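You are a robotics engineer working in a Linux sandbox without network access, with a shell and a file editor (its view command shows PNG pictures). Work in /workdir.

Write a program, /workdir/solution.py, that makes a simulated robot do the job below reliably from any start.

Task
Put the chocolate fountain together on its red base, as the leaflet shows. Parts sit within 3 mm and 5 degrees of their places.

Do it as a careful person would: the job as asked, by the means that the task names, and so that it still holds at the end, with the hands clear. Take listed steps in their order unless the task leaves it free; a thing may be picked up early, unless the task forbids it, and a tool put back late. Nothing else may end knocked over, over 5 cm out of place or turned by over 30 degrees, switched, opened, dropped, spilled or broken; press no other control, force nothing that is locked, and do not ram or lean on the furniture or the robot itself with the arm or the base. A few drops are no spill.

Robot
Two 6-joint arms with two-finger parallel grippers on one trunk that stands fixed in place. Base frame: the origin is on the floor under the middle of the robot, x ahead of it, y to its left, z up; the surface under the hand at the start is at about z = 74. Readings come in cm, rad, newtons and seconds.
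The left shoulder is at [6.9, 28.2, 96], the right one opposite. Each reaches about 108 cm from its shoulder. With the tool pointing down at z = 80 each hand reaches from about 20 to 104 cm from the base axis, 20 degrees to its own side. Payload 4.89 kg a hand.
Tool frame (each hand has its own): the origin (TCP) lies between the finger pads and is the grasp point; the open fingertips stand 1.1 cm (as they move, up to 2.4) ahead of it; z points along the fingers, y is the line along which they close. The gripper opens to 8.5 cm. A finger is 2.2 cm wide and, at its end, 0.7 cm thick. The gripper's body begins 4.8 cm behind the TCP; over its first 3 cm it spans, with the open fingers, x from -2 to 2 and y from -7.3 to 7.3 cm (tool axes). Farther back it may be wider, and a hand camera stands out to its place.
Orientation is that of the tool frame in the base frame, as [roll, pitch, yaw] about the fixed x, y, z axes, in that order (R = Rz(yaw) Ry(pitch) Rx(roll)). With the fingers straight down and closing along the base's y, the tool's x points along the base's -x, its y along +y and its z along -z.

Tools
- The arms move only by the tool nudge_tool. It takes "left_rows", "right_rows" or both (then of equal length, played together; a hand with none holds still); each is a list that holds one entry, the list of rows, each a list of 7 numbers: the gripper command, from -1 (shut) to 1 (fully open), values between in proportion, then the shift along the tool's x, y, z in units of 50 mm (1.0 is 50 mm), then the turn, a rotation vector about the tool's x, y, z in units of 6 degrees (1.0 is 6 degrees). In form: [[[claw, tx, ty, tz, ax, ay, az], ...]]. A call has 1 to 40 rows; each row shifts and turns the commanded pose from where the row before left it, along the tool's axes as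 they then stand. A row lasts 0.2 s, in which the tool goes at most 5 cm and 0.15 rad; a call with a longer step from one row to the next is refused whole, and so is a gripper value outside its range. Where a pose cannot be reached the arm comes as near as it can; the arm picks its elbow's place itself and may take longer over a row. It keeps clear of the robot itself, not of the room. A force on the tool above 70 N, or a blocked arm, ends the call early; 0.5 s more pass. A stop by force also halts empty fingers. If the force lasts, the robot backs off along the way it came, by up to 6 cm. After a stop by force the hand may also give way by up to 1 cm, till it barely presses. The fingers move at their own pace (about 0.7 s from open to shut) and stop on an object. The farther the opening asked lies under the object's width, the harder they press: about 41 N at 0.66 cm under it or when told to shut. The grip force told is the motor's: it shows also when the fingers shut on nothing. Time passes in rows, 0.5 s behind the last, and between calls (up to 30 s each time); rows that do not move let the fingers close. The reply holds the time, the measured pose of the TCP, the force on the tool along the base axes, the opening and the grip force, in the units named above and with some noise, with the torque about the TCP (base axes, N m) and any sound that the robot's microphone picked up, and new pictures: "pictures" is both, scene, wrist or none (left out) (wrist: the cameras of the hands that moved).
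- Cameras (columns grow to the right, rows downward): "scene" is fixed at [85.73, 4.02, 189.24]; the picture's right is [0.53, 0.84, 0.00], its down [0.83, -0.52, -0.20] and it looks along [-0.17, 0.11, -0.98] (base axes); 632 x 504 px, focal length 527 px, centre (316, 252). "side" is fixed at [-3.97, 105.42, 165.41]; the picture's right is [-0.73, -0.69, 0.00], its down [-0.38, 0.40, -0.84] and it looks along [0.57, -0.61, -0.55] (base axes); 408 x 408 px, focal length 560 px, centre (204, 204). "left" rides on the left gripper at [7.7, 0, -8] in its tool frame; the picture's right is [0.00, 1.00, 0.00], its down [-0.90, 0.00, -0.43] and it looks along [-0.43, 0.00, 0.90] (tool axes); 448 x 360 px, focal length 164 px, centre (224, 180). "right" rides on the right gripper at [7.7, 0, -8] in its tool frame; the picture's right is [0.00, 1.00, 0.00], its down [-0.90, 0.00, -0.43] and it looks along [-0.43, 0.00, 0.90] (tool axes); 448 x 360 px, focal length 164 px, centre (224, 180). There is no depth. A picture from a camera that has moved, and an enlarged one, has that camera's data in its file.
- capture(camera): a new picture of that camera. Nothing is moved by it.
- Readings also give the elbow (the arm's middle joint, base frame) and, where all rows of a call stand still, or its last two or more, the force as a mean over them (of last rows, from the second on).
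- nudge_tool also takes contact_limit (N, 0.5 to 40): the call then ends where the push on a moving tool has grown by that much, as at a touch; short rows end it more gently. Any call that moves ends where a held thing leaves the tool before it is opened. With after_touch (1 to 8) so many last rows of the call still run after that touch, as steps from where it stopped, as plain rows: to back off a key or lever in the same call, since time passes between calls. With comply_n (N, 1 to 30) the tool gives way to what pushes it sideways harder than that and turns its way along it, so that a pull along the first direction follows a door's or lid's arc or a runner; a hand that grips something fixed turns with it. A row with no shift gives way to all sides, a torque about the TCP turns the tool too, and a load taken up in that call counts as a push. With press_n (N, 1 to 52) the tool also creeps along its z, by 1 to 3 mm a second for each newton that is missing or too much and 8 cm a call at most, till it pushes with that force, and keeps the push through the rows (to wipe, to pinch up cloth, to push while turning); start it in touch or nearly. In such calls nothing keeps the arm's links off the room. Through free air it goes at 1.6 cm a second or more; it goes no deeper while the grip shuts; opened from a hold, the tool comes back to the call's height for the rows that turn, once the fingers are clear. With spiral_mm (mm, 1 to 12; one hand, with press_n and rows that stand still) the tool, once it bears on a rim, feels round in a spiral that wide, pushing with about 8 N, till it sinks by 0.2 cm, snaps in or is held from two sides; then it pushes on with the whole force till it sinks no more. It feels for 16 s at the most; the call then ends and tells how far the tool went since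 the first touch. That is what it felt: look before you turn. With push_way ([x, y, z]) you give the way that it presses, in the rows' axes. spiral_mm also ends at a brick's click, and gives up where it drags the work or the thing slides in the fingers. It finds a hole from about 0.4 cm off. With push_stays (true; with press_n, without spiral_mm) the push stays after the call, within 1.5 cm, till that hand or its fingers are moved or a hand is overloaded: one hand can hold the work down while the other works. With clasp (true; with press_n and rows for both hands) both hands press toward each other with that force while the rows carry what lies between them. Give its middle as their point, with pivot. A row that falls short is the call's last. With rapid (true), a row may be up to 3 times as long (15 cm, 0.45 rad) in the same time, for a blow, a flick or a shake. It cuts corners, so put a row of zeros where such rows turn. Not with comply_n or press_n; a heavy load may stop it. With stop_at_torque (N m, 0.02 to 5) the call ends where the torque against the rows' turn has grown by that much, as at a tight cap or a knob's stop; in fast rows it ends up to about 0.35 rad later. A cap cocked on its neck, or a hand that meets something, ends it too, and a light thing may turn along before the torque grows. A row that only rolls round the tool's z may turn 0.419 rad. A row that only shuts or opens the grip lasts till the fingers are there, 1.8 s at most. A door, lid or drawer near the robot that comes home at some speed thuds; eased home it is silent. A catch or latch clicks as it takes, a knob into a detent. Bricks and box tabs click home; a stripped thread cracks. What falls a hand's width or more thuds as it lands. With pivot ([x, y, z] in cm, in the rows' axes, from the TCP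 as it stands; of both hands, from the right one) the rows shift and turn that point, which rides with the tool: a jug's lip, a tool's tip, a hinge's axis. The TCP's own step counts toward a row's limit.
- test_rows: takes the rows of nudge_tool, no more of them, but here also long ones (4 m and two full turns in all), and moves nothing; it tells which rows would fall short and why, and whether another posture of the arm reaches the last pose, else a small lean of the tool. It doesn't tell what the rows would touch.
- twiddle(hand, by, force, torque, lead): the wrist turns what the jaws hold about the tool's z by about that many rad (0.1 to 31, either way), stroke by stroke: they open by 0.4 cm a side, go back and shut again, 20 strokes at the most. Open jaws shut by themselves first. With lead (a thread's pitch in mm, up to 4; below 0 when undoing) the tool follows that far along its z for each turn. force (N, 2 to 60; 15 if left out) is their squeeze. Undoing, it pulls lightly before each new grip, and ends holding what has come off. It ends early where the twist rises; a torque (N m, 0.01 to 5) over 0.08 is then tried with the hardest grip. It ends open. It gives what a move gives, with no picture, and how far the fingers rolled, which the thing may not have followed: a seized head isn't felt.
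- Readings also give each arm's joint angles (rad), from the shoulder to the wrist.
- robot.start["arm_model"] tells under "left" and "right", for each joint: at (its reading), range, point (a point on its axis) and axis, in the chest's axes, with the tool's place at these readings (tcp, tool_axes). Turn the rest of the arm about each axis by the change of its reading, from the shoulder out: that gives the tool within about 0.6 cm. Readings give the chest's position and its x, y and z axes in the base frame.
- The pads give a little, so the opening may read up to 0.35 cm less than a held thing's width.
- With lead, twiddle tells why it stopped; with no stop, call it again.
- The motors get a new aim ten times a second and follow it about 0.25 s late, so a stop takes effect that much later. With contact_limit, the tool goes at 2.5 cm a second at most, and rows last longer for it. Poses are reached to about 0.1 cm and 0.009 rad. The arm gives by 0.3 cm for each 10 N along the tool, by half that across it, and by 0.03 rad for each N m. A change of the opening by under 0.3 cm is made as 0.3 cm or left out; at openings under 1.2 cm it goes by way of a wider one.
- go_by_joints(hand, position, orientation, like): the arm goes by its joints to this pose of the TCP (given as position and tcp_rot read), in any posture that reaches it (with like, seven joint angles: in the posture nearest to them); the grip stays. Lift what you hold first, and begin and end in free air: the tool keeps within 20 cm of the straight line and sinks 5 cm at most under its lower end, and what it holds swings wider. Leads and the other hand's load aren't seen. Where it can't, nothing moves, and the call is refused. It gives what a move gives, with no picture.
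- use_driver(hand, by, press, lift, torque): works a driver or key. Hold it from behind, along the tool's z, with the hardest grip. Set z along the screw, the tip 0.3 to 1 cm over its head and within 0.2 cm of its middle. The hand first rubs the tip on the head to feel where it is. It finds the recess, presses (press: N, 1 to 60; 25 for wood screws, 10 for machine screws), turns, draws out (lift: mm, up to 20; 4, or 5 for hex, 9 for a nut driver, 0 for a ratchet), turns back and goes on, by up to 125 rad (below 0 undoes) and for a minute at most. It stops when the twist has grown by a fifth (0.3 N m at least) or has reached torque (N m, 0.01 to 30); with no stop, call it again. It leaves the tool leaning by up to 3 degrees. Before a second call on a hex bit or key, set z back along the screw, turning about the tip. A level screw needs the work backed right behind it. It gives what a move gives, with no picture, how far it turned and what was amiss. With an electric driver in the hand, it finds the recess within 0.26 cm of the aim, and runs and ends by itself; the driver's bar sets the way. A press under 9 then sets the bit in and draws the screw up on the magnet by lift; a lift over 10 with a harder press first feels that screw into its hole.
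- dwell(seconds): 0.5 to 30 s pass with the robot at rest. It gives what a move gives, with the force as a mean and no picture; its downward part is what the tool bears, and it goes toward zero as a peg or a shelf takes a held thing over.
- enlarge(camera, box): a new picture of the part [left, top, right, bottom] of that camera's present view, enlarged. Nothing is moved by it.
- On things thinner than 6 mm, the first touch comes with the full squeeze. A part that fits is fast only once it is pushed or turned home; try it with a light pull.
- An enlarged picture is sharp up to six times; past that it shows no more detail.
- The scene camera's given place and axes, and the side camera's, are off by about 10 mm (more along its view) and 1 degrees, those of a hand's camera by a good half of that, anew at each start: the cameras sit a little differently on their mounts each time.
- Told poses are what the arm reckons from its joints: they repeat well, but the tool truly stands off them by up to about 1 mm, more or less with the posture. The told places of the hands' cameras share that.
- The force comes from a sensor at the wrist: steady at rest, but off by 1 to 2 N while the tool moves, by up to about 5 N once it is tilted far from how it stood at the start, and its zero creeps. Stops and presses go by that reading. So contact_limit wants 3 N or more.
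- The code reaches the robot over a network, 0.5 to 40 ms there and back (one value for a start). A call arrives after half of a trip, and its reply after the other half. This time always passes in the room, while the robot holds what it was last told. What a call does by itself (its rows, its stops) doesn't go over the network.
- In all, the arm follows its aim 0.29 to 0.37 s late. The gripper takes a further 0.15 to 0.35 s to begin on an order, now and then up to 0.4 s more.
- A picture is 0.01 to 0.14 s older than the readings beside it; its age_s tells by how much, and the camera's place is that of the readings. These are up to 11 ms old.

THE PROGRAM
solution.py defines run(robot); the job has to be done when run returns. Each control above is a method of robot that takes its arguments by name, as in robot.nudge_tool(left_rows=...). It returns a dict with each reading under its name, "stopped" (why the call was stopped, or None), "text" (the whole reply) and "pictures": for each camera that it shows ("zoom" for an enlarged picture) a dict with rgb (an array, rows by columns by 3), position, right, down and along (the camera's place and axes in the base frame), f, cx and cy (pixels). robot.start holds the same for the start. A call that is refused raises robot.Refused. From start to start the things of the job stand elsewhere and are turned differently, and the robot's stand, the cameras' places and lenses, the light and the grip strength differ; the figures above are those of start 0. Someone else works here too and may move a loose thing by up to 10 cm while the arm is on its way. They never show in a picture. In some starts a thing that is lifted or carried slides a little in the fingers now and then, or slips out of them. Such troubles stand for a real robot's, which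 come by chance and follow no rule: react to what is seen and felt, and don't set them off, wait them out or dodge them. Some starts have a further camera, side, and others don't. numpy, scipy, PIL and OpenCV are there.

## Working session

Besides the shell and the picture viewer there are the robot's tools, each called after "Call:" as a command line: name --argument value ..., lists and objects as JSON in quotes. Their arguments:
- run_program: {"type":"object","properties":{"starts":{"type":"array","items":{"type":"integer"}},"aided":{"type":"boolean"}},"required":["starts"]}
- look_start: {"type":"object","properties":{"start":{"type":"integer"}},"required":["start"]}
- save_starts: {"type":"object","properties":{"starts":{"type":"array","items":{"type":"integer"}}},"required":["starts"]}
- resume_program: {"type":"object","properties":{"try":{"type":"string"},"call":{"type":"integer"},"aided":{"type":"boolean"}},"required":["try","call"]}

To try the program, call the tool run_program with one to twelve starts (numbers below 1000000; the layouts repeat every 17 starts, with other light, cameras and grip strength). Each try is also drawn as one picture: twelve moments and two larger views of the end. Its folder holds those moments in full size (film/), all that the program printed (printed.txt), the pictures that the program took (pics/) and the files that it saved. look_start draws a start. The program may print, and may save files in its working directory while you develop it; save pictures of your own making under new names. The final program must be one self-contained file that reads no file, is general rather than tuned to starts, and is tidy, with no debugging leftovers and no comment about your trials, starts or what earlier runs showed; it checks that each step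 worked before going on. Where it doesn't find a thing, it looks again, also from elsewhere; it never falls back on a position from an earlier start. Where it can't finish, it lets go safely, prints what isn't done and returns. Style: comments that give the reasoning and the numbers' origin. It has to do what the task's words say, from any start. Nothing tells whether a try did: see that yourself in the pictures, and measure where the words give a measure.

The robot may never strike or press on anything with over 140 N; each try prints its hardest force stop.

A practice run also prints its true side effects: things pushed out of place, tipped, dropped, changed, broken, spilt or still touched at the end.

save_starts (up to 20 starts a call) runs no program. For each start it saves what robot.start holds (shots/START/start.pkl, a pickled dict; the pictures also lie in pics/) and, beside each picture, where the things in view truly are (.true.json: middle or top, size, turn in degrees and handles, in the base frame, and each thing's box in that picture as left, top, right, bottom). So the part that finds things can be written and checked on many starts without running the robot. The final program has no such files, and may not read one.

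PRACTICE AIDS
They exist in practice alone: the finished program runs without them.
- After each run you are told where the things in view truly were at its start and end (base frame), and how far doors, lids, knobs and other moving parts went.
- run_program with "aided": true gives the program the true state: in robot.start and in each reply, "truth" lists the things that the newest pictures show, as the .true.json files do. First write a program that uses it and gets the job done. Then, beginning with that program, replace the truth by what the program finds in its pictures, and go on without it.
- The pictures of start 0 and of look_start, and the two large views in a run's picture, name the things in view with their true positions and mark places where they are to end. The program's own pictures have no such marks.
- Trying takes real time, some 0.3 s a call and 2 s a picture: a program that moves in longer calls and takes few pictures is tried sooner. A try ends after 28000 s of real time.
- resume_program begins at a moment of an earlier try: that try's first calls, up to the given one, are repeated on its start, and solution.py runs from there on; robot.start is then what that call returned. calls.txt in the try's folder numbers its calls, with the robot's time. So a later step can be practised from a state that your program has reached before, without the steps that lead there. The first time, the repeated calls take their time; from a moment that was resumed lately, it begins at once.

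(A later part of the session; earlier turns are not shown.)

View /workdir/pics/scenes0.png

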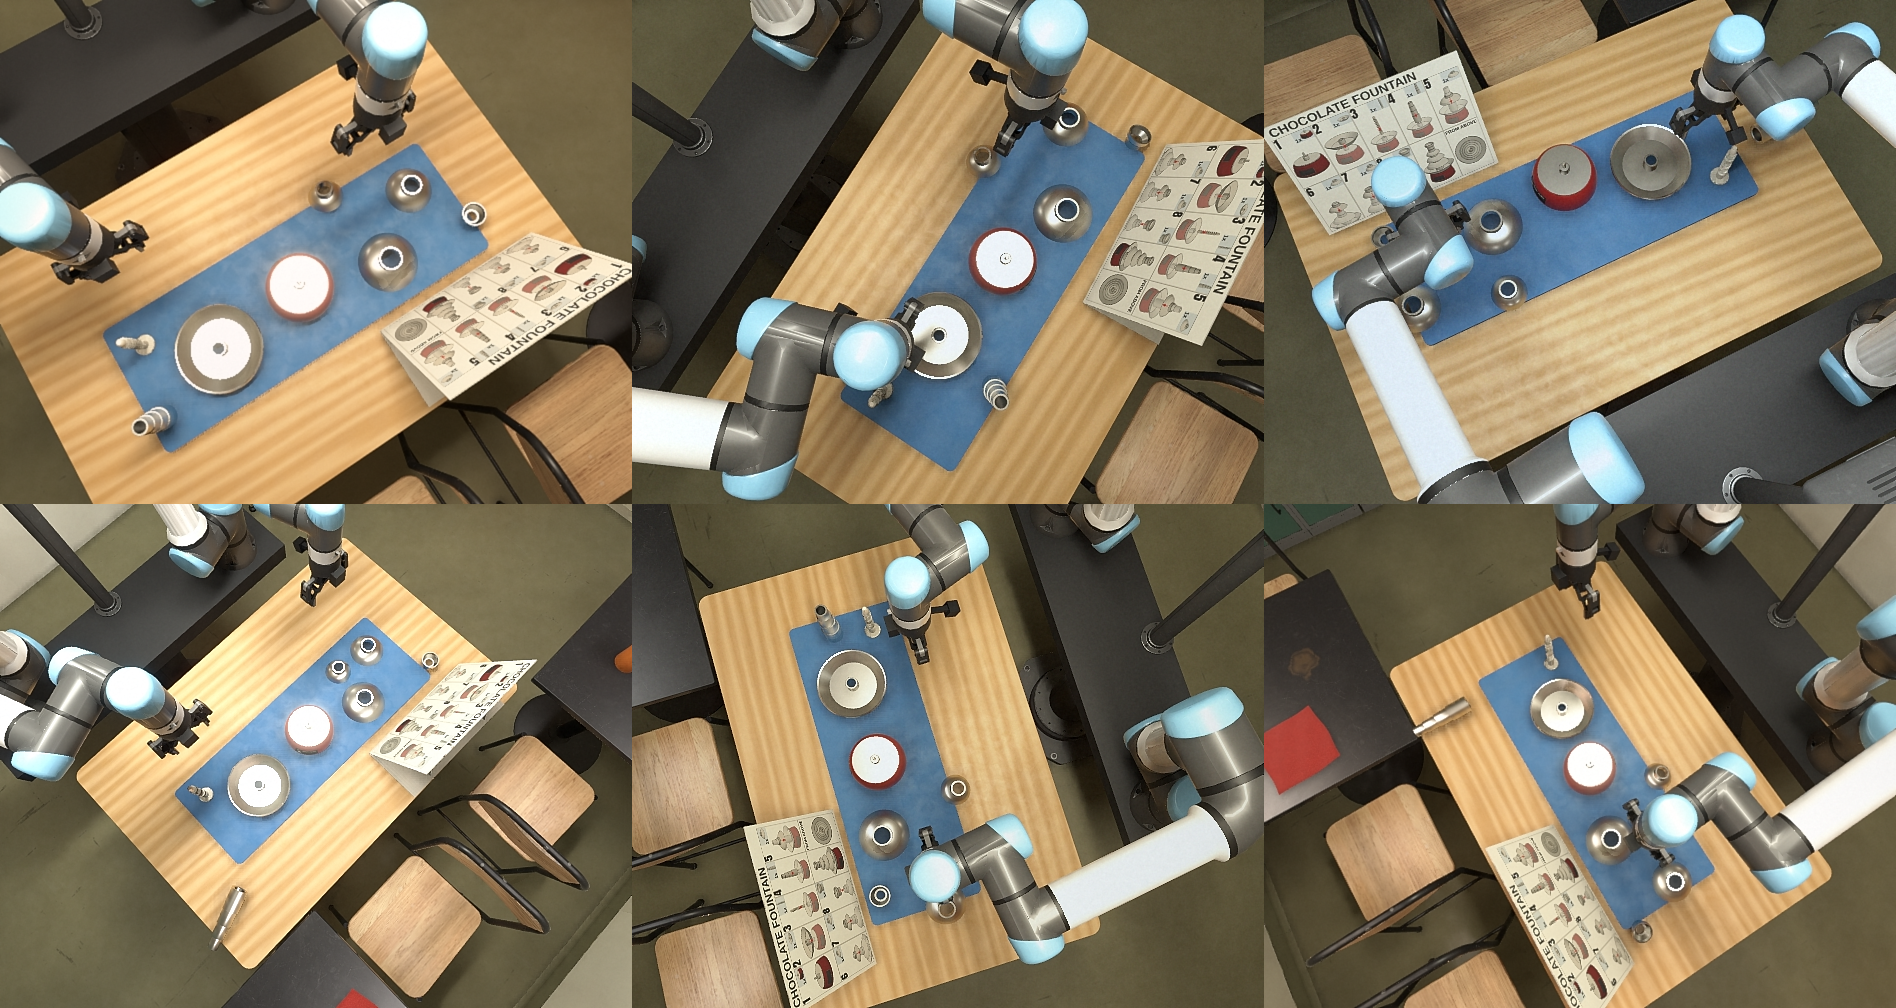

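View /workdir/pics/scenes1.png

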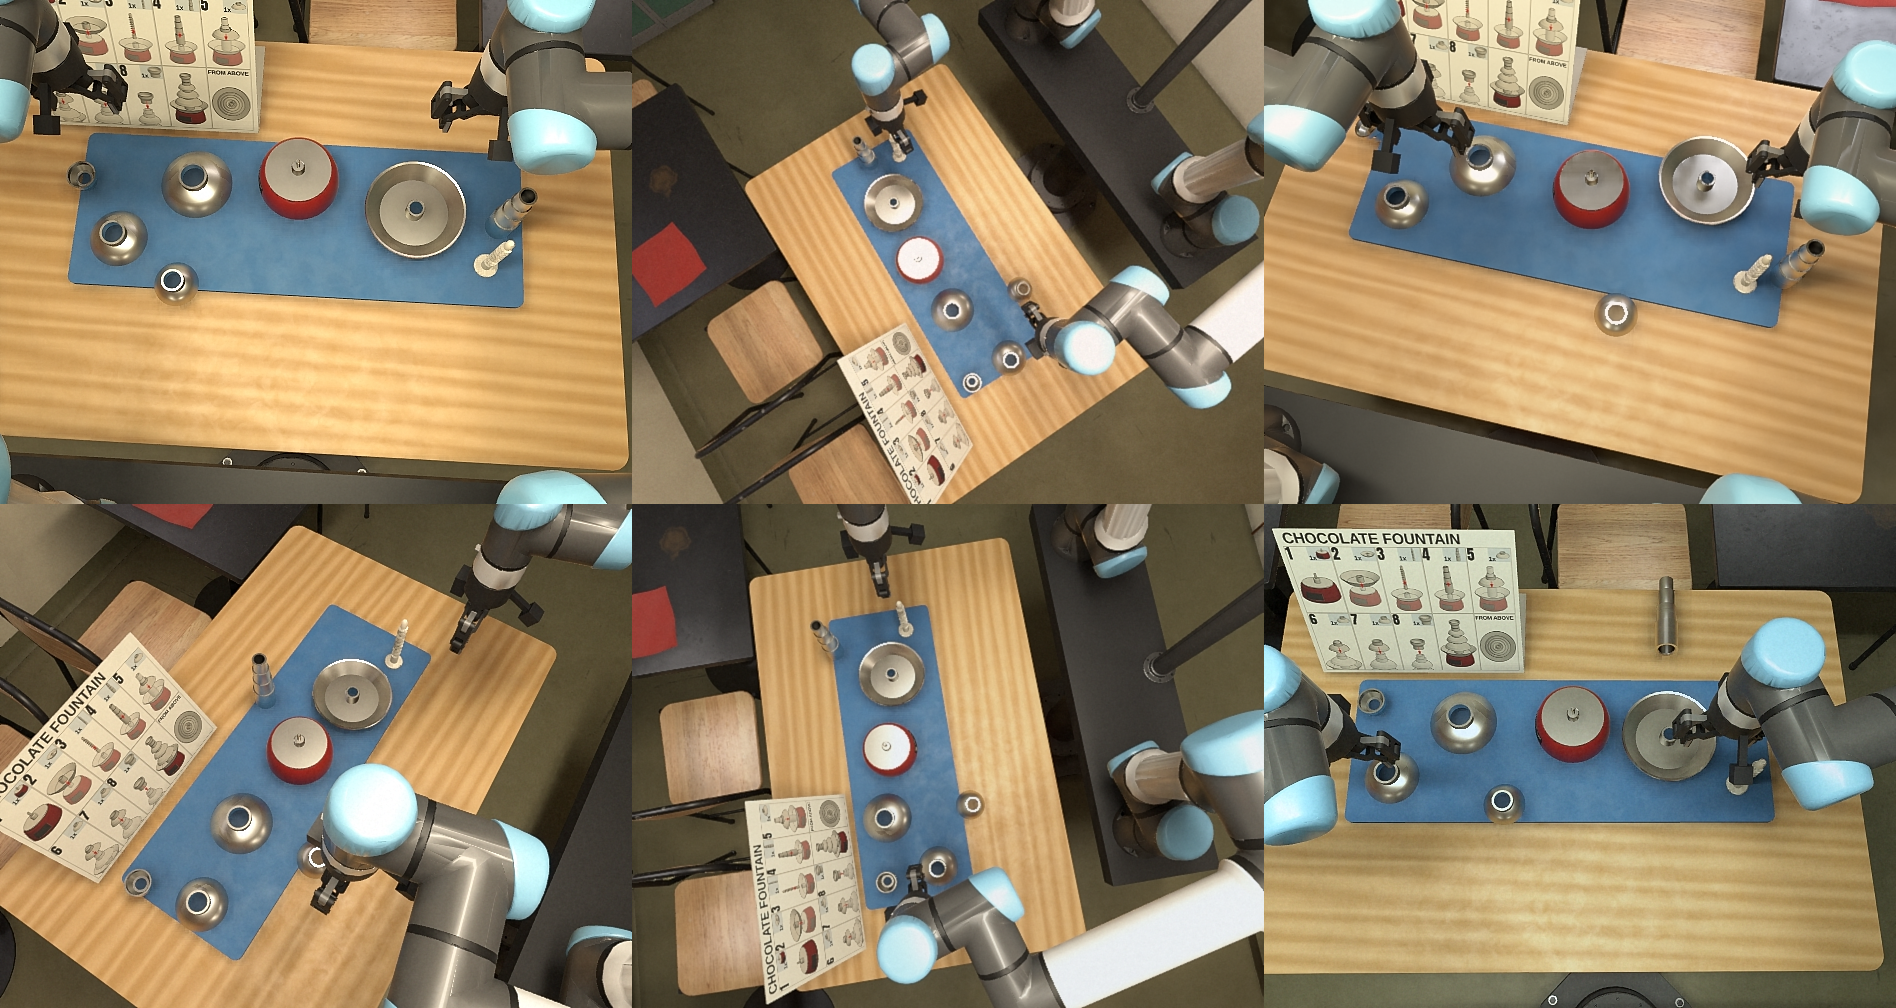

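View /workdir/pics/scenes2.png

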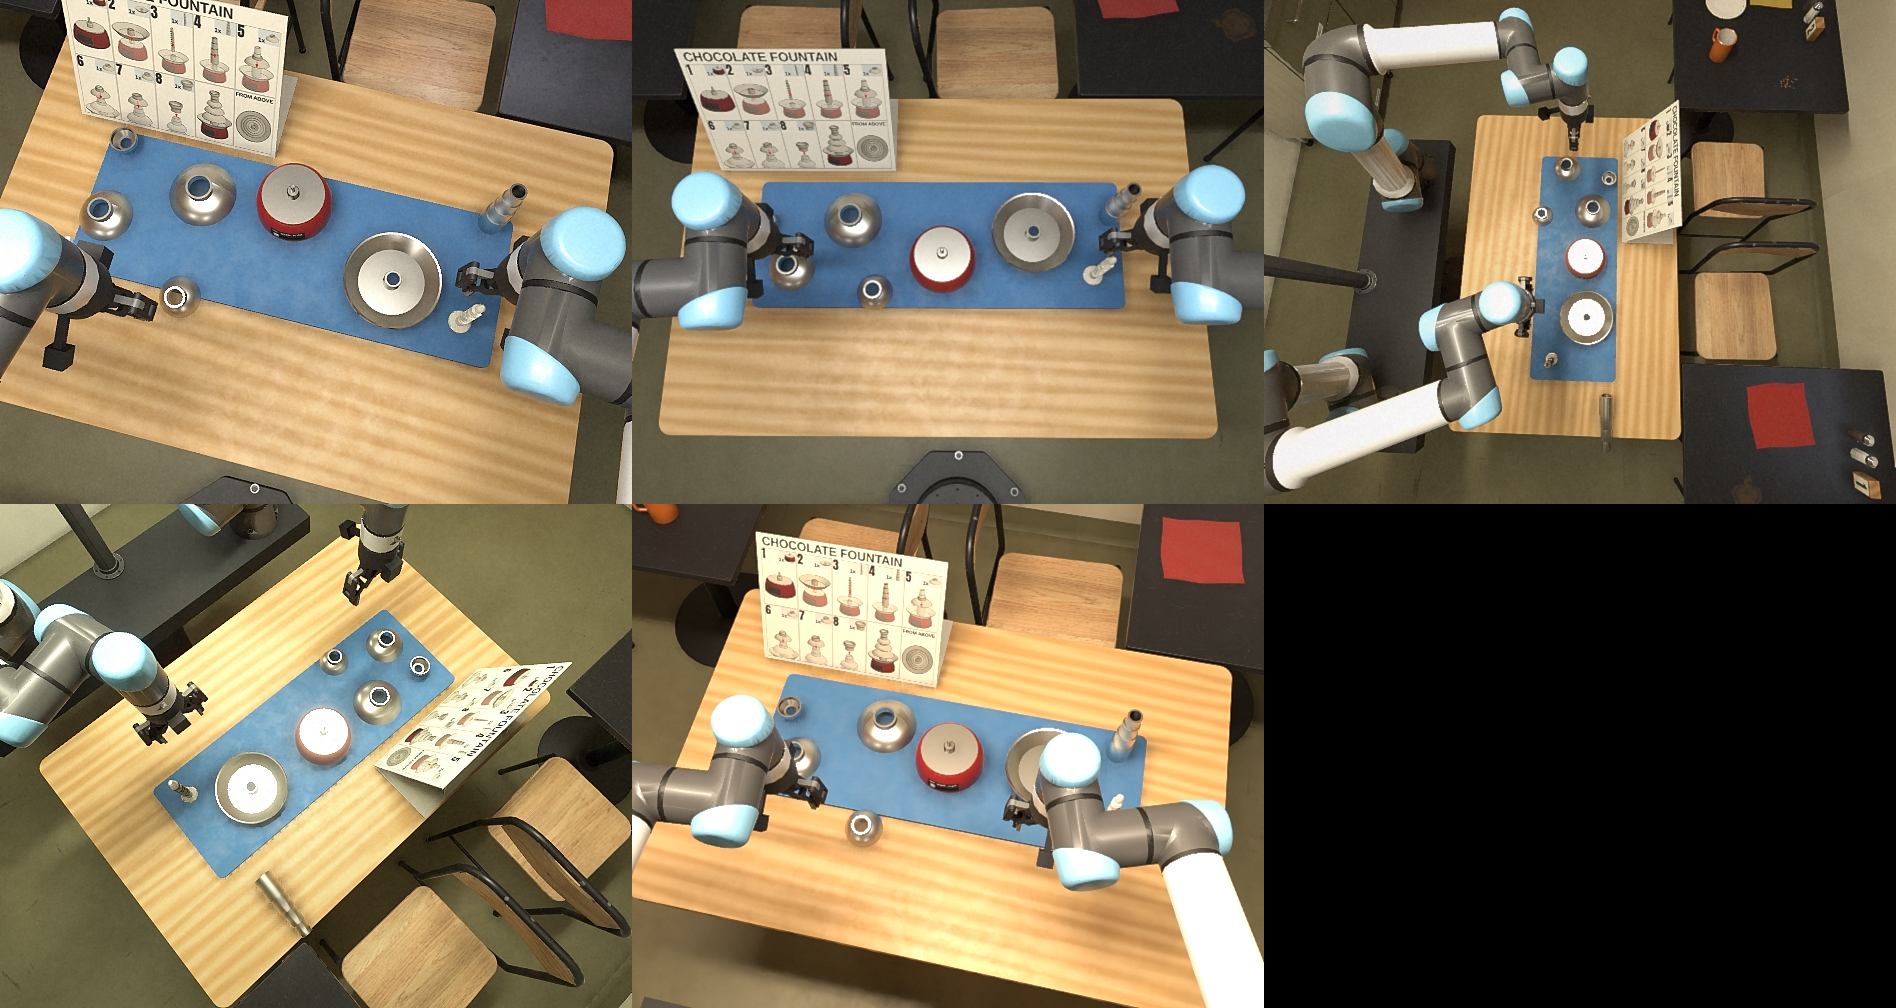

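```bash
cd /workdir; cat > solution.py <<'EOF'
import numpy as np, pickle
from PIL import Image
def run(robot):
    print([m for m in dir(robot) if not m.startswith('_')])
    tr={t['name']:t for t in robot.start['truth']}
    print(robot.start['truth'])
    def proj(p,c):
        d=np.array(p)-c['position']
        z=d@c['along']
        return c['cx']+c['f']*(d@c['right'])/z, c['cy']+c['f']*(d@c['down'])/z, c['f']/z
    for cam in ['scene','side']:
        c=robot.start['pictures'][cam]
        for n,t in tr.items():
            if 'board' in n: continue
            u,v,s=proj(t['centre'],c)
            h=max(t['size'])*s*0.6+6
            try:
                r=robot.enlarge(camera=cam,box=[int(u-h),int(v-h),int(u+h),int(v+h)])
                z=r['pictures']['zoom']
                print(cam,n,z['rgb'].shape,z['f'],z['cx'],z['cy'],r['t'] if 't' in r else None, r['text'][:300])
                Image.fromarray(z['rgb']).save(f"z_{cam}_{n.replace(' ','_')}.png")
            except Exception as e: print(cam,n,e)
    for i,b in enumerate([[10,20,140,110],[130,20,260,110],[10,90,140,180],[130,90,260,180]]):
        r=robot.enlarge(camera='scene',box=b)
        Image.fromarray(r['pictures']['zoom']['rgb']).save(f"leaf{i}.png")
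EOF
```

```text
(no output)
```

Call:
run_program --starts '[11]' --aided true

```text
start 11: the program ran to its end; ended at 4 s after 22 calls; force stops 0; side effects: none; picture: runs/002_start11/film.png
truly, at the start (base frame, cm): fountain base middle [70.8, 12.7, 80.5], turned -173.0 degrees; fountain basin middle [68.5, -6.5, 76.6], turned -90.0 degrees; spiral auger middle [59.0, -20.0, 83.4], turned -90.0 degrees; fountain column middle [96.5, -7.5, 76.2], turned 72.0 degrees; large fountain tier middle [72.0, 35.0, 77.2], turned -90.0 degrees; medium fountain tier middle [60.5, 48.5, 77.0], turned -90.0 degrees; small fountain tier middle [55.0, 26.1, 76.8], turned -108.0 degrees; fountain crown middle [75.3, 53.0, 76.7], turned 51.0 degrees; blue fountain board middle [66.5, 15.0, 75.8], turned -90.0 degrees; fountain leaflet middle [93.0, 44.0, 87.3], turned -90.0 degrees
truly, at the end (base frame, cm): fountain base middle [70.8, 12.7, 80.5], turned -173.0 degrees; fountain basin middle [68.5, -6.5, 76.6], turned -90.0 degrees; spiral auger middle [59.0, -20.0, 83.4], turned -90.0 degrees; fountain column middle [96.5, -7.5, 76.2], turned 72.0 degrees; large fountain tier middle [72.0, 35.0, 77.2], turned -90.0 degrees; medium fountain tier middle [60.5, 48.5, 77.0], turned -90.0 degrees; small fountain tier middle [55.0, 26.1, 76.8], turned -108.0 degrees; fountain crown middle [75.3, 53.0, 76.7], turned 51.0 degrees; blue fountain board middle [66.5, 15.0, 75.8], turned -90.0 degrees; fountain leaflet middle [93.0, 44.0, 87.3], turned -90.0 degrees
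 'centre': [60.5, 48.5, 77.0], 'size': [10.8, 10.8, 4.1], 'yaw': -90.0, 'tilt': 0, 'foot_top_z': [75.0, 79.1]}, {'name': 'small fountain tier', 'centre': [55.0, 26.1, 76.8], 'size': [8.2, 8.2, 3.7], 'yaw': -108.0, 'tilt': 0, 'foot_top_z': [75.0, 78.7]}, {'name': 'fountain crown', 'centre': [75.3, 53.0, 76.7], 'size': [5.4, 5.4, 3.5], 'yaw': 51.0, 'tilt': 0, 'foot_top_z': [75.0, 78.5]}, {'name': 'blue fountain board', 'centre': [66.5, 15.0, 75.8], 'size': [84.0, 30.0, 3.6], 'yaw': -90.0, 'tilt': 0, 'foot_top_z': [74.0, 77.6]}, {'name': 'fountain leaflet', 'centre': [93.0, 44.0, 87.3], 'size': [42.0, 19.3, 26.5], 'yaw': -90.0, 'tilt': 0, 'foot_top_z': [74.0, 100.5]}]
scene fountain base (504, 632, 3) 2718.9 284.8 427.2 None 4.80 times; it has an f, cx and cy of its own
scene fountain basin (504, 632, 3) 2340.0 -105.4 330.5 None 4.13 times; it has an f, cx and cy of its own
scene spiral auger (504, 632, 3) 2504.3 -497.5 168.0 None 4.42 times; it has an f, cx and cy of its own
scene fountain column (504, 632, 3) 2595.3 -142.2 902.6 None 4.58 times; it has an f, cx and cy of its own
scene large fountain tier (504, 632, 3) 3069.7 882.3 449.8 None 5.42 times; it has an f, cx and cy of its own
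scene medium fountain tier (504, 632, 3) 3660.1 1456.5 129.2 None 6.46 times; it has an f, cx and cy of its own
scene small fountain tier (504, 632, 3) 4531.5 820.0 -128.0 None 8.00 times; it has an f, cx and cy of its own
scene fountain crown (504, 632, 3) 6488.3 2515.3 836.2 None 11.46 times; it has an f, cx and cy of its own
scene fountain leaflet -39 is not a number from 0 to 504
side fountain base (408, 408, 3) 2032.8 217.2 164.3 None 5.30 times; it has an f, cx and cy of its own
side fountain basin (408, 408, 3) 1908.9 393.1 318.4 None 4.98 times; it has an f, cx and cy of its own
side spiral auger (408, 408, 3) 2268.5 455.3 635.7 None 5.91 times; it has an f, cx and cy of its own
side fountain column (408, 408, 3) 1820.1 754.3 90.1 None 4.74 times; it has an f, cx and cy of its own
side large fountain tier (408, 408, 3) 2087.0 -76.2 -160.5 None 5.44 times; it has an f, cx and cy of its own
side medium fountain tier (408, 408, 3) 2524.6 -592.3 -289.5 None 6.58 times; it has an f, cx and cy of its own
side small fountain tier (408, 408, 3) 3478.4 -417.1 81.6 None 9.07 times; it has an f, cx and cy of its own
side fountain crown (408, 408, 3) 3913.2 -805.8 -1081.2 None 10.20 times; it has an f, cx and cy of its own
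side fountain leaflet 464 is not a number from 0 to 408
```

```bash
cd /workdir; ls -R runs | head -80; head -c 600 runs/002_start11/printed.txt; cat runs/002_start11/calls.txt | head -5; cd runs/002_start11; python3 -c "
from PIL import Image
import glob
W=Image.new('RGB',(632*2,504*2))
for j in range(4): W.paste(Image.open(glob.glob(f'**/leaf{j}.png',recursive=True)[0]),(632*(j%2),504*(j//2)))
W.save('/workdir/pics/leaf.png')
fs=sorted(glob.glob('**/z_scene*.png',recursive=True))
W=Image.new('RGB',(632*3,504*3))
for j,f in enumerate(fs): W.paste(Image.open(f),(632*(j%3),504*(j//3)))
W.save('/workdir/pics/zs.png')
fs=sorted(glob.glob('**/z_side*.png',recursive=True))
W=Image.new('RGB',(408*4,408*2))
for j,f in enumerate(fs): W.paste(Image.open(f),(408*(j%4),408*(j//4)))
W.save('/workdir/pics/zd.png')
"
```

```text
runs:
002_start11

runs/002_start11:
calls.txt
film
film.png
leaf0.png
leaf1.png
leaf2.png
leaf3.png
pics
printed.txt
solution.py
z_scene_fountain_base.png
z_scene_fountain_basin.png
z_scene_fountain_column.png
z_scene_fountain_crown.png
z_scene_large_fountain_tier.png
z_scene_medium_fountain_tier.png
z_scene_small_fountain_tier.png
z_scene_spiral_auger.png
z_side_fountain_base.png
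z_side_fountain_basin.png
z_side_fountain_column.png
z_side_fountain_crown.png
z_side_large_fountain_tier.png
z_side_medium_fountain_tier.png
z_side_small_fountain_tier.png
z_side_spiral_auger.png

runs/002_start11/film:
00_0s.png
01_0s.png
02_0s.png
03_0s.png
04_0s.png
05_0s.png
06_4s.png
07_4s.png
08_4s.png
09_4s.png
10_4s.png
11_4s.png

runs/002_start11/pics:
000_left.json
000_left.png
000_right.json
000_right.png
000_scene.json
000_scene.png
000_side.json
000_side.png
001_zoom.json
001_zoom.png
002_zoom.json
002_zoom.png
003_zoom.json
003_zoom.png
004_zoom.json
004_zoom.png
005_zoom.json
005_zoom.png
006_zoom.json
006_zoom.png
007_zoom.json
007_zoom.png
008_zoom.json
008_zoom.png
009_zoom.json
009_zoom.png
010_zoom.json
010_zoom.png
011_zoom.json
011_zoom.png
012_zoom.json
012_zoom.png
013_zoom.json
013_zoom.png
['Refused', 'start']
[{'name': 'fountain base', 'centre': [70.8, 12.7, 80.5], 'size': [15.2, 15.2, 11.0], 'yaw': -173.0, 'tilt': 0, 'foot_top_z': [75.0, 86.0]}, {'name': 'fountain basin', 'centre': [68.5, -6.5, 76.6], 'size': [18.4, 18.4, 3.2], 'yaw': -90.0, 'tilt': 0, 'foot_top_z': [75.0, 78.2]}, {'name': 'spiral auger', 'centre': [59.0, -20.0, 83.4], 'size': [2.1, 2.1, 15.6], 'yaw': -90.0, 'tilt': 0, 'foot_top_z': [75.6, 91.2]}, {'name': 'fountain column', 'centre': [96.5, -7.5, 76.2], 'size': [4.9, 4.9, 17.6], 'yaw': 72.0, 'tilt': 94, 'foot_top_z': [72.6, 79.8]}, {'name': 'large fountain ti1 0.1 s enlarge
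2 0.3 s enlarge
3 0.5 s enlarge
4 0.8 s enlarge
5 1.0 s enlarge
```

View /workdir/pics/leaf.png

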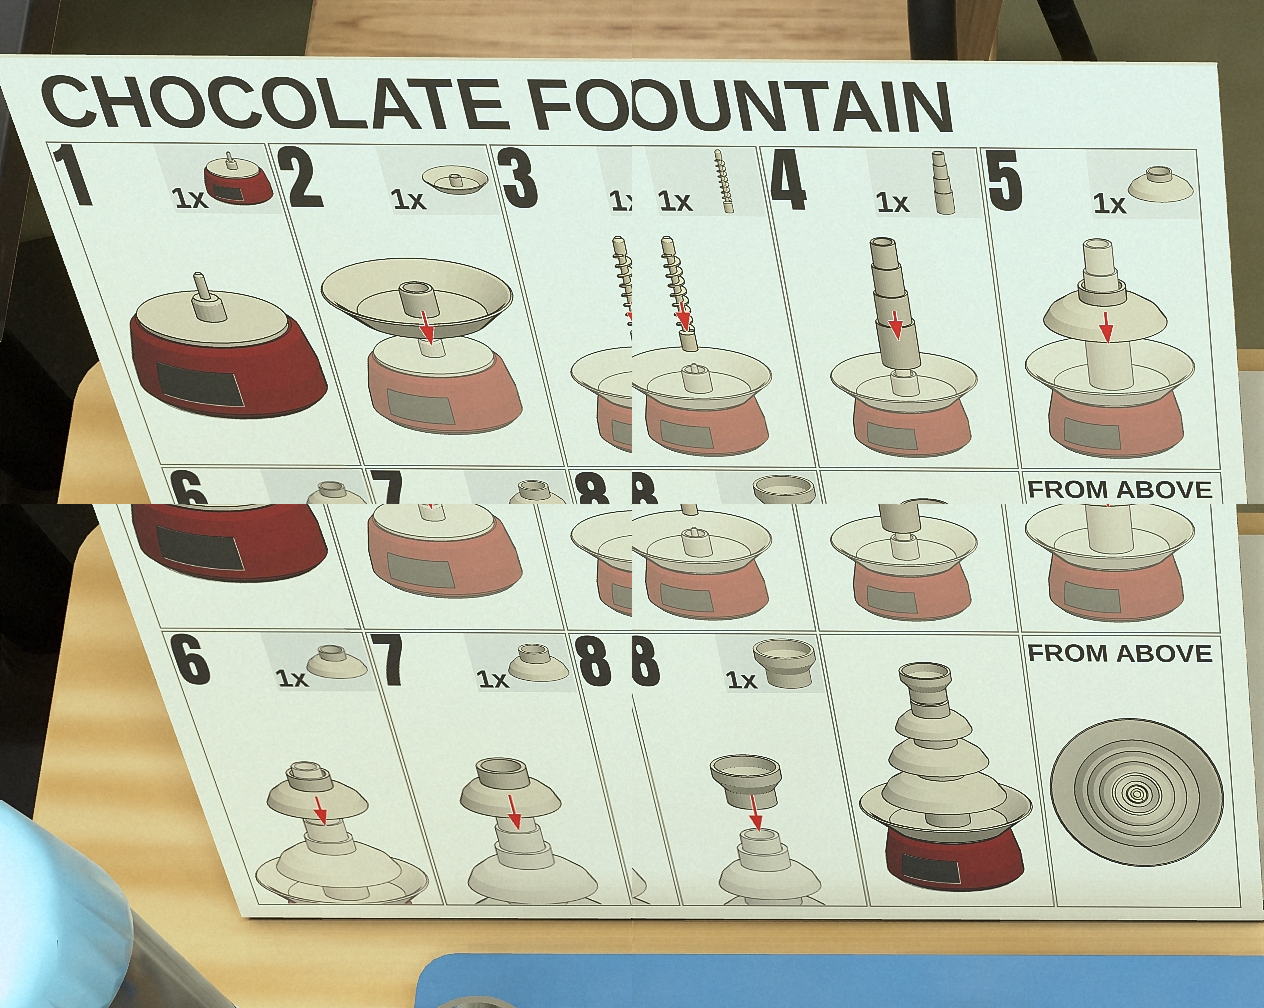

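View /workdir/pics/zs.png

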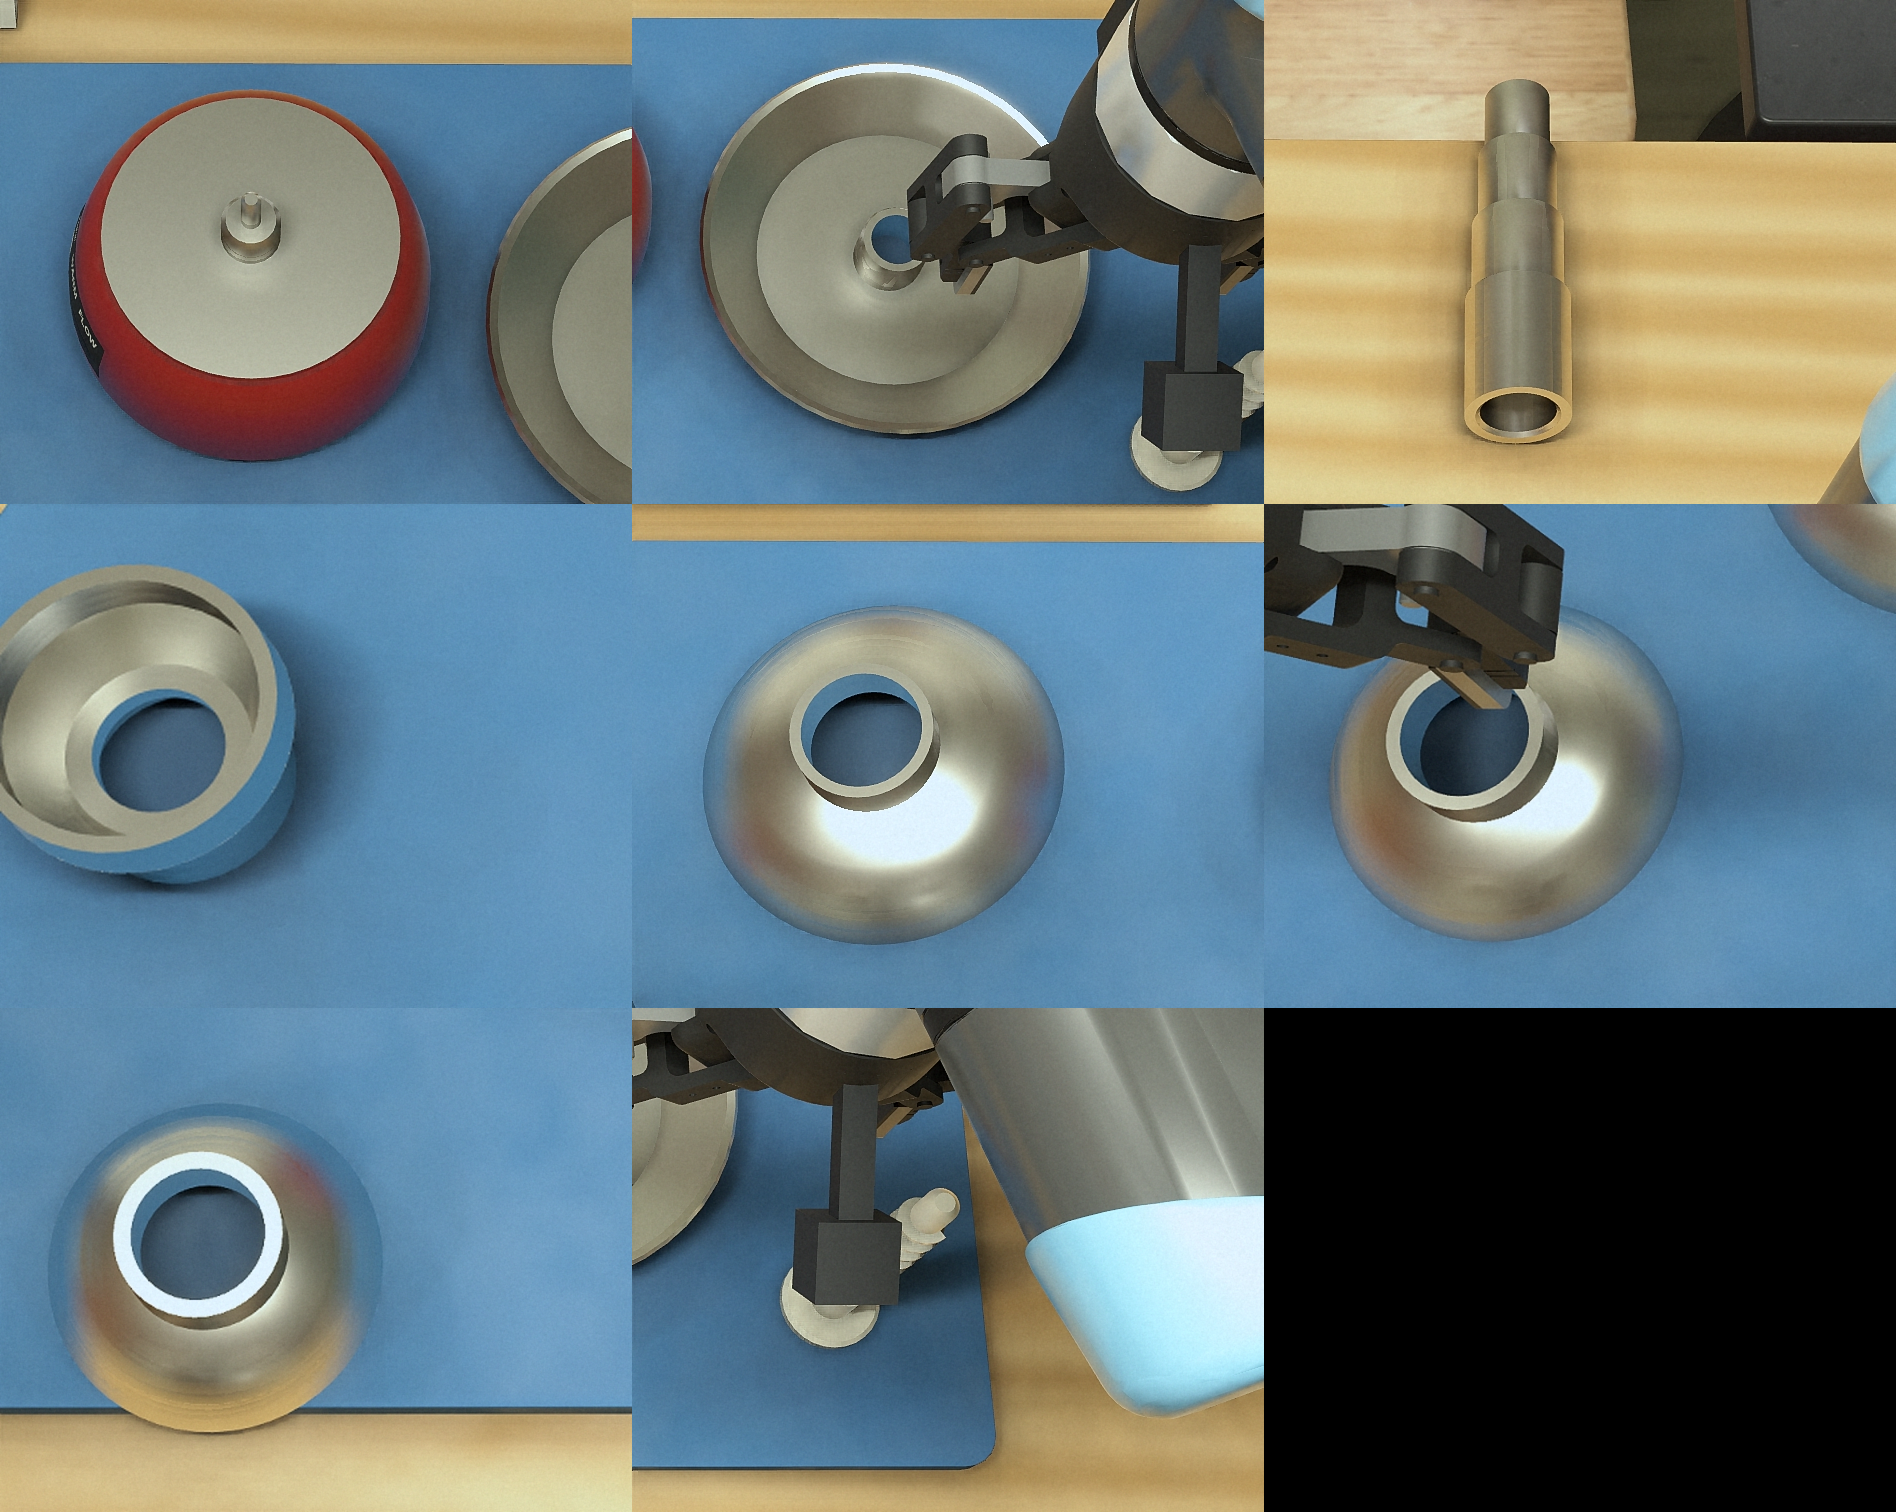

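View /workdir/pics/zd.png

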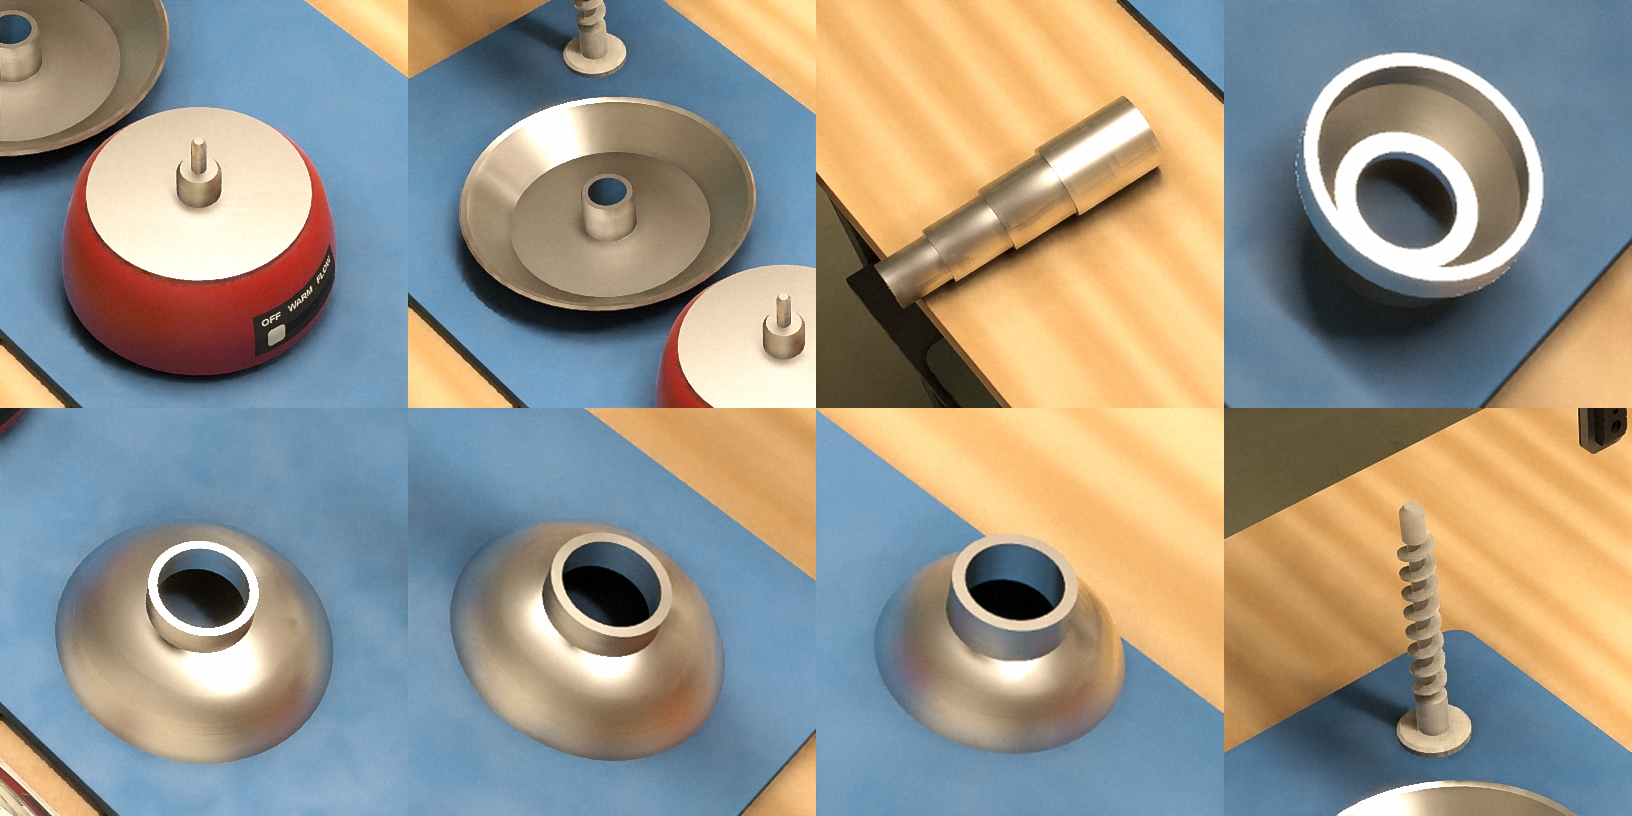

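```bash
mkdir -p /workdir/dev; cd /workdir; cat > dev/kin.py <<'EOF'
import numpy as np
from scipy.spatial.transform import Rotation as Rot
UP=np.array([0,0,1.])
def unit(v): return v/np.linalg.norm(v,axis=-1,keepdims=True)
def rotv(v): return Rot.from_rotvec(v).as_matrix()
def poe(m,q):
    R=np.eye(3);p=np.zeros(3)
    for i in range(7):
        if i==2: continue
        a=np.array(m['axis'][i]);c=np.array(m['point'][i])
        Ri=rotv(unit(a)*(q[i]-m['at'][i]))
        p=p+R@(c-Ri@c);R=R@Ri
    return R@np.array(m['tcp'])+p+[0,0,96],R@np.array(m['tool_axes']).T
def fk(s,q):
    az=-s*q[0]; r=np.array([np.cos(az),np.sin(az),0]); n=np.array([-np.sin(az),np.cos(az),0])
    d=lambda a: r*np.sin(a)+UP*np.cos(a)
    sh=np.array([6,42*s,96.])
    el=sh+42.5*d(q[1]); w1=el+39.2*d(q[1]+q[3])-s*13.4*n
    pitch=q[1]+q[3]-q[4]
    a5=d(pitch+np.pi/2); w2=w1+10*a5
    z=d(pitch+np.pi)*np.sin(q[5])-s*n*np.cos(q[5])
    x=-a5*np.cos(q[6])-(-s)*np.cross(z,a5)*np.sin(q[6])
    return w2+24.2*z,np.c_[x,np.cross(z,x),z]
def ik(s,p,R,flip=1):
    z=R[:,2];w2=p-24.2*z; v=w2-[6,42*s,96.]
    az=np.arctan2(v[1],v[0])+s*np.arcsin(13.4/np.hypot(v[0],v[1]))
    r=np.array([np.cos(az),np.sin(az),0]); n=np.array([-np.sin(az),np.cos(az),0])
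    q5=flip*np.arccos(-s*z@n)
    pitch=np.arctan2(-flip*z@r,-flip*z[2])
    a5=r*np.cos(pitch)-UP*np.sin(pitch)
    u=v-10*a5; a,b=u@r,u[2]
    c=(a*a+b*b-42.5**2-39.2**2)/(2*42.5*39.2)
    if abs(c)>1: return None
    q3=np.arccos(c); q2=np.arctan2(a,b)-np.arctan2(39.2*np.sin(q3),42.5+39.2*c)
    q4=(q2+q3-pitch+1.335)%(2*np.pi)-1.335
    q6=np.arctan2(s*R[:,0]@np.cross(z,a5),-R[:,0]@a5)
    return np.array([-s*az,q2,0,q3,q4,q5,q6])
def tool(az,tilt,roll=0):
    """tool leaning by tilt toward azimuth az; roll 0: camera below/behind, pi: camera on top"""
    R=rotv([0,0,az])@rotv([0,-tilt,0])@np.diag([-1.,1,-1])
    return R@rotv([0,0,roll])
EOF
cd dev; python3 -c "
from kin import *
import pickle
st=pickle.load(open('../shots/0/start.pkl','rb'))
rng=np.random.default_rng(0)
for h,s in (('left',1),('right',-1)):
    m=st['arm_model'][h]
    for k in range(4):
        q=np.array(m['at'])+rng.normal(size=7)*0.5*(k>0);q[2]=0
        if k==3:q[5]*=-1
        p,R=poe(m,q);p2,R2=fk(s,q)
        print(h,(p-p2).round(2),np.abs(R-R2).max().round(4),(ik(s,p2,R2,np.sign(q[5]))-q).round(4))
"

```

```text
left [-0.  0.  0.] 0.0002 [0. 0. 0. 0. 0. 0. 0.]
left [-0.   -0.01 -0.  ] 0.0002 [-0. -0.  0.  0.  0. -0. -0.]
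left [-0.01  0.    0.01] 0.0002 [-0. -0.  0.  0.  0. -0. -0.]
left [-0.02 -0.01  0.01] 0.0002 [ 0.  0.  0. -0.  0.  0.  0.]
right [ 0.  0. -0.] 0.0001 [ 0.  0.  0. -0.  0.  0.  0.]
right [0. 0. 0.] 0.0001 [-0.  0.  0.  0.  0.  0.  0.]
right [ 0.01  0.   -0.  ] 0.0001 [ 0. -0.  0.  0.  0. -0.  0.]
right [0.01 0.   0.  ] 0.0001 [0. 0. 0. 0. 0. 0. 0.]
```

```bash
cd /workdir; cat > dev/mov.py <<'EOF'
import pickle,time
SIDE={'left':1,'right':-1}
def rpy(r): return Rot.from_euler('xyz',r).as_matrix()
class Bot:
    def __init__(s,robot):
        s.r=robot;s.st=dict(robot.start);s.grip={'left':1.,'right':1.};s.shots=[]
    def upd(s,r):
        s.st.update(r);return r
    def pose(s,h): return np.array(s.st[h+'_position']),rpy(s.st[h+'_tcp_rot'])
    def rows(s,h,p,R,step=4.,turn=.12):
        p0,R0=s.pose(h);rv=Rot.from_matrix(R0.T@R).as_rotvec()
        n=max(1,int(np.ceil(max(np.linalg.norm(p-p0)/step,np.linalg.norm(rv)/turn))))
        out=[];Rk=R0
        for k in range(n):
            out.append([s.grip[h],*(Rk.T@(p-p0)/n/5),*(rv/n/np.radians(6))]);Rk=Rk@rotv(rv/n)
        return [[float(x) for x in r] for r in out]
    def move(s,h,p,R,step=4.,turn=.12,**kw):
        p=np.array(p,float);rows=s.rows(h,p,R,step,turn)
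        for i in range(0,len(rows),40):
            r=s.upd(s.r.nudge_tool(**{h+'_rows':[rows[i:i+40]]},pictures='none',**kw))
            if r['stopped']: break
        p1,R1=s.pose(h)
        print(h,'move',p.round(2),'err',(p1-p).round(2),Rot.from_matrix(R1@R.T).as_rotvec().round(4),r['stopped'],'t',r['t'],'F',r[h+'_wrist_force'])
        return r
    def setgrip(s,h,w):
        s.grip[h]=w/8.5*2-1
        r=s.upd(s.r.nudge_tool(**{h+'_rows':[[[s.grip[h],0,0,0,0,0,0]]]},pictures='none'))
        print(h,'grip',w,r[h+'_opening'],r[h+'_gripper_force'],r[h+'_wrist_force'],r['t'])
        return r
    def keep(s,cam,z,tag):
        z=dict(z);z['cam']=cam;z['tag']=tag;z['pose']={h:s.pose(h) for h in SIDE};z['open']={h:s.st[h+'_opening'] for h in SIDE};s.shots.append(z);return z
    def cap(s,cam,tag=''):
        r=s.r.capture(camera=cam);s.last=s.keep(cam,r['pictures'][cam],tag);return s.last
    def zoom(s,cam,c,pts,tag=''):
        uv=proj(np.array(pts),c);H,W=c['rgb'].shape[:2]
        lo=np.clip(uv.min(0)-4,0,[W,H]);hi=np.clip(uv.max(0)+4,0,[W,H])
        if (hi-lo).min()<10: return None
        r=s.r.enlarge(camera=cam,box=[int(lo[0]),int(lo[1]),int(hi[0]),int(hi[1])])
        return s.keep(cam,r['pictures']['zoom'],tag)
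    def save(s): pickle.dump(s.shots,open('shots.pkl','wb'))
def proj(p,c):
    d=p-c['position'];z=d@c['along']
    return np.stack([c['cx']+c['f']*(d@c['right'])/z,c['cy']+c['f']*(d@c['down'])/z],-1)
def hull(t):
    a=np.linspace(0,6.28,12);r=t['size'][0]/2+.7;h=t['size'][2]/2+.5
    return np.array([np.array(t['centre'])+[r*np.cos(x),r*np.sin(x),e] for x in a for e in(-h,h)])
EOF
cat > dev/ex1.py <<'EOF'
def run(robot):
    b=Bot(robot);T={t['name']:t for t in robot.start['truth']}
    def look(h,p,R,names):
        t0=time.time();b.move(h,p,R);t1=time.time();c=b.cap(h,'full')
        for n in names:
            k=[x for x in T if n in x][0]
            b.zoom(h,c,hull(T[k]),n)
        print('real',t1-t0,time.time()-t1)
    D=tool(0,0)
    look('left',[60,45,105],D,[])
    look('right',[62,-12,100],D,['base','basin','auger','column'])
    look('right',[68,-11,88],tool(0,0),['basin','auger','column','base'])
    look('right',[66,-5,96],tool(1.2,0),['base','basin'])
    look('right',[68,6,96],tool(0.6,0),['base'])
    look('right',[56,-8,92],tool(-0.6,0.3),['auger','column','basin','base'])
    look('right',[64,-25,99],tool(0.,0.),['auger','column'])
    look('right',[78,-28,100],tool(-0.5,0.),['column','auger'])
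    look('right',[60,-12,100],tool(-1.2,0.),['column','auger','basin'])
    look('right',[55,-35,105],D,[])
    look('left',[66,35,92],D,['large','medium','small','crown','base'])
    look('left',[74,30,86],D,['large','crown','medium','base'])
    look('left',[65,43,85],tool(-.6,0),['large','medium','crown'])
    look('left',[75,50,85],tool(.3,0),['large','medium','crown'])
    look('left',[55,27,85],tool(0,0),['small','large','medium','base'])
    look('left',[62,32,88],tool(-1.2,0),['small','large','base'])
    look('left',[50,45,105],D,[])
    c=b.cap('scene','full')
    for n in ['base','basin','auger','column','large','medium','small','crown']:
        b.zoom('scene',c,hull(T[[x for x in T if n in x][0]]),n)
    c=b.cap('side','full')
    for n in ['base','basin','auger','column','large','medium','small','crown']:
        b.zoom('side',c,hull(T[[x for x in T if n in x][0]]),n)
    b.save()
    print(b.st['text'])
EOF
cat dev/kin.py dev/mov.py dev/ex1.py > solution.py
```

```text
(no output)
```

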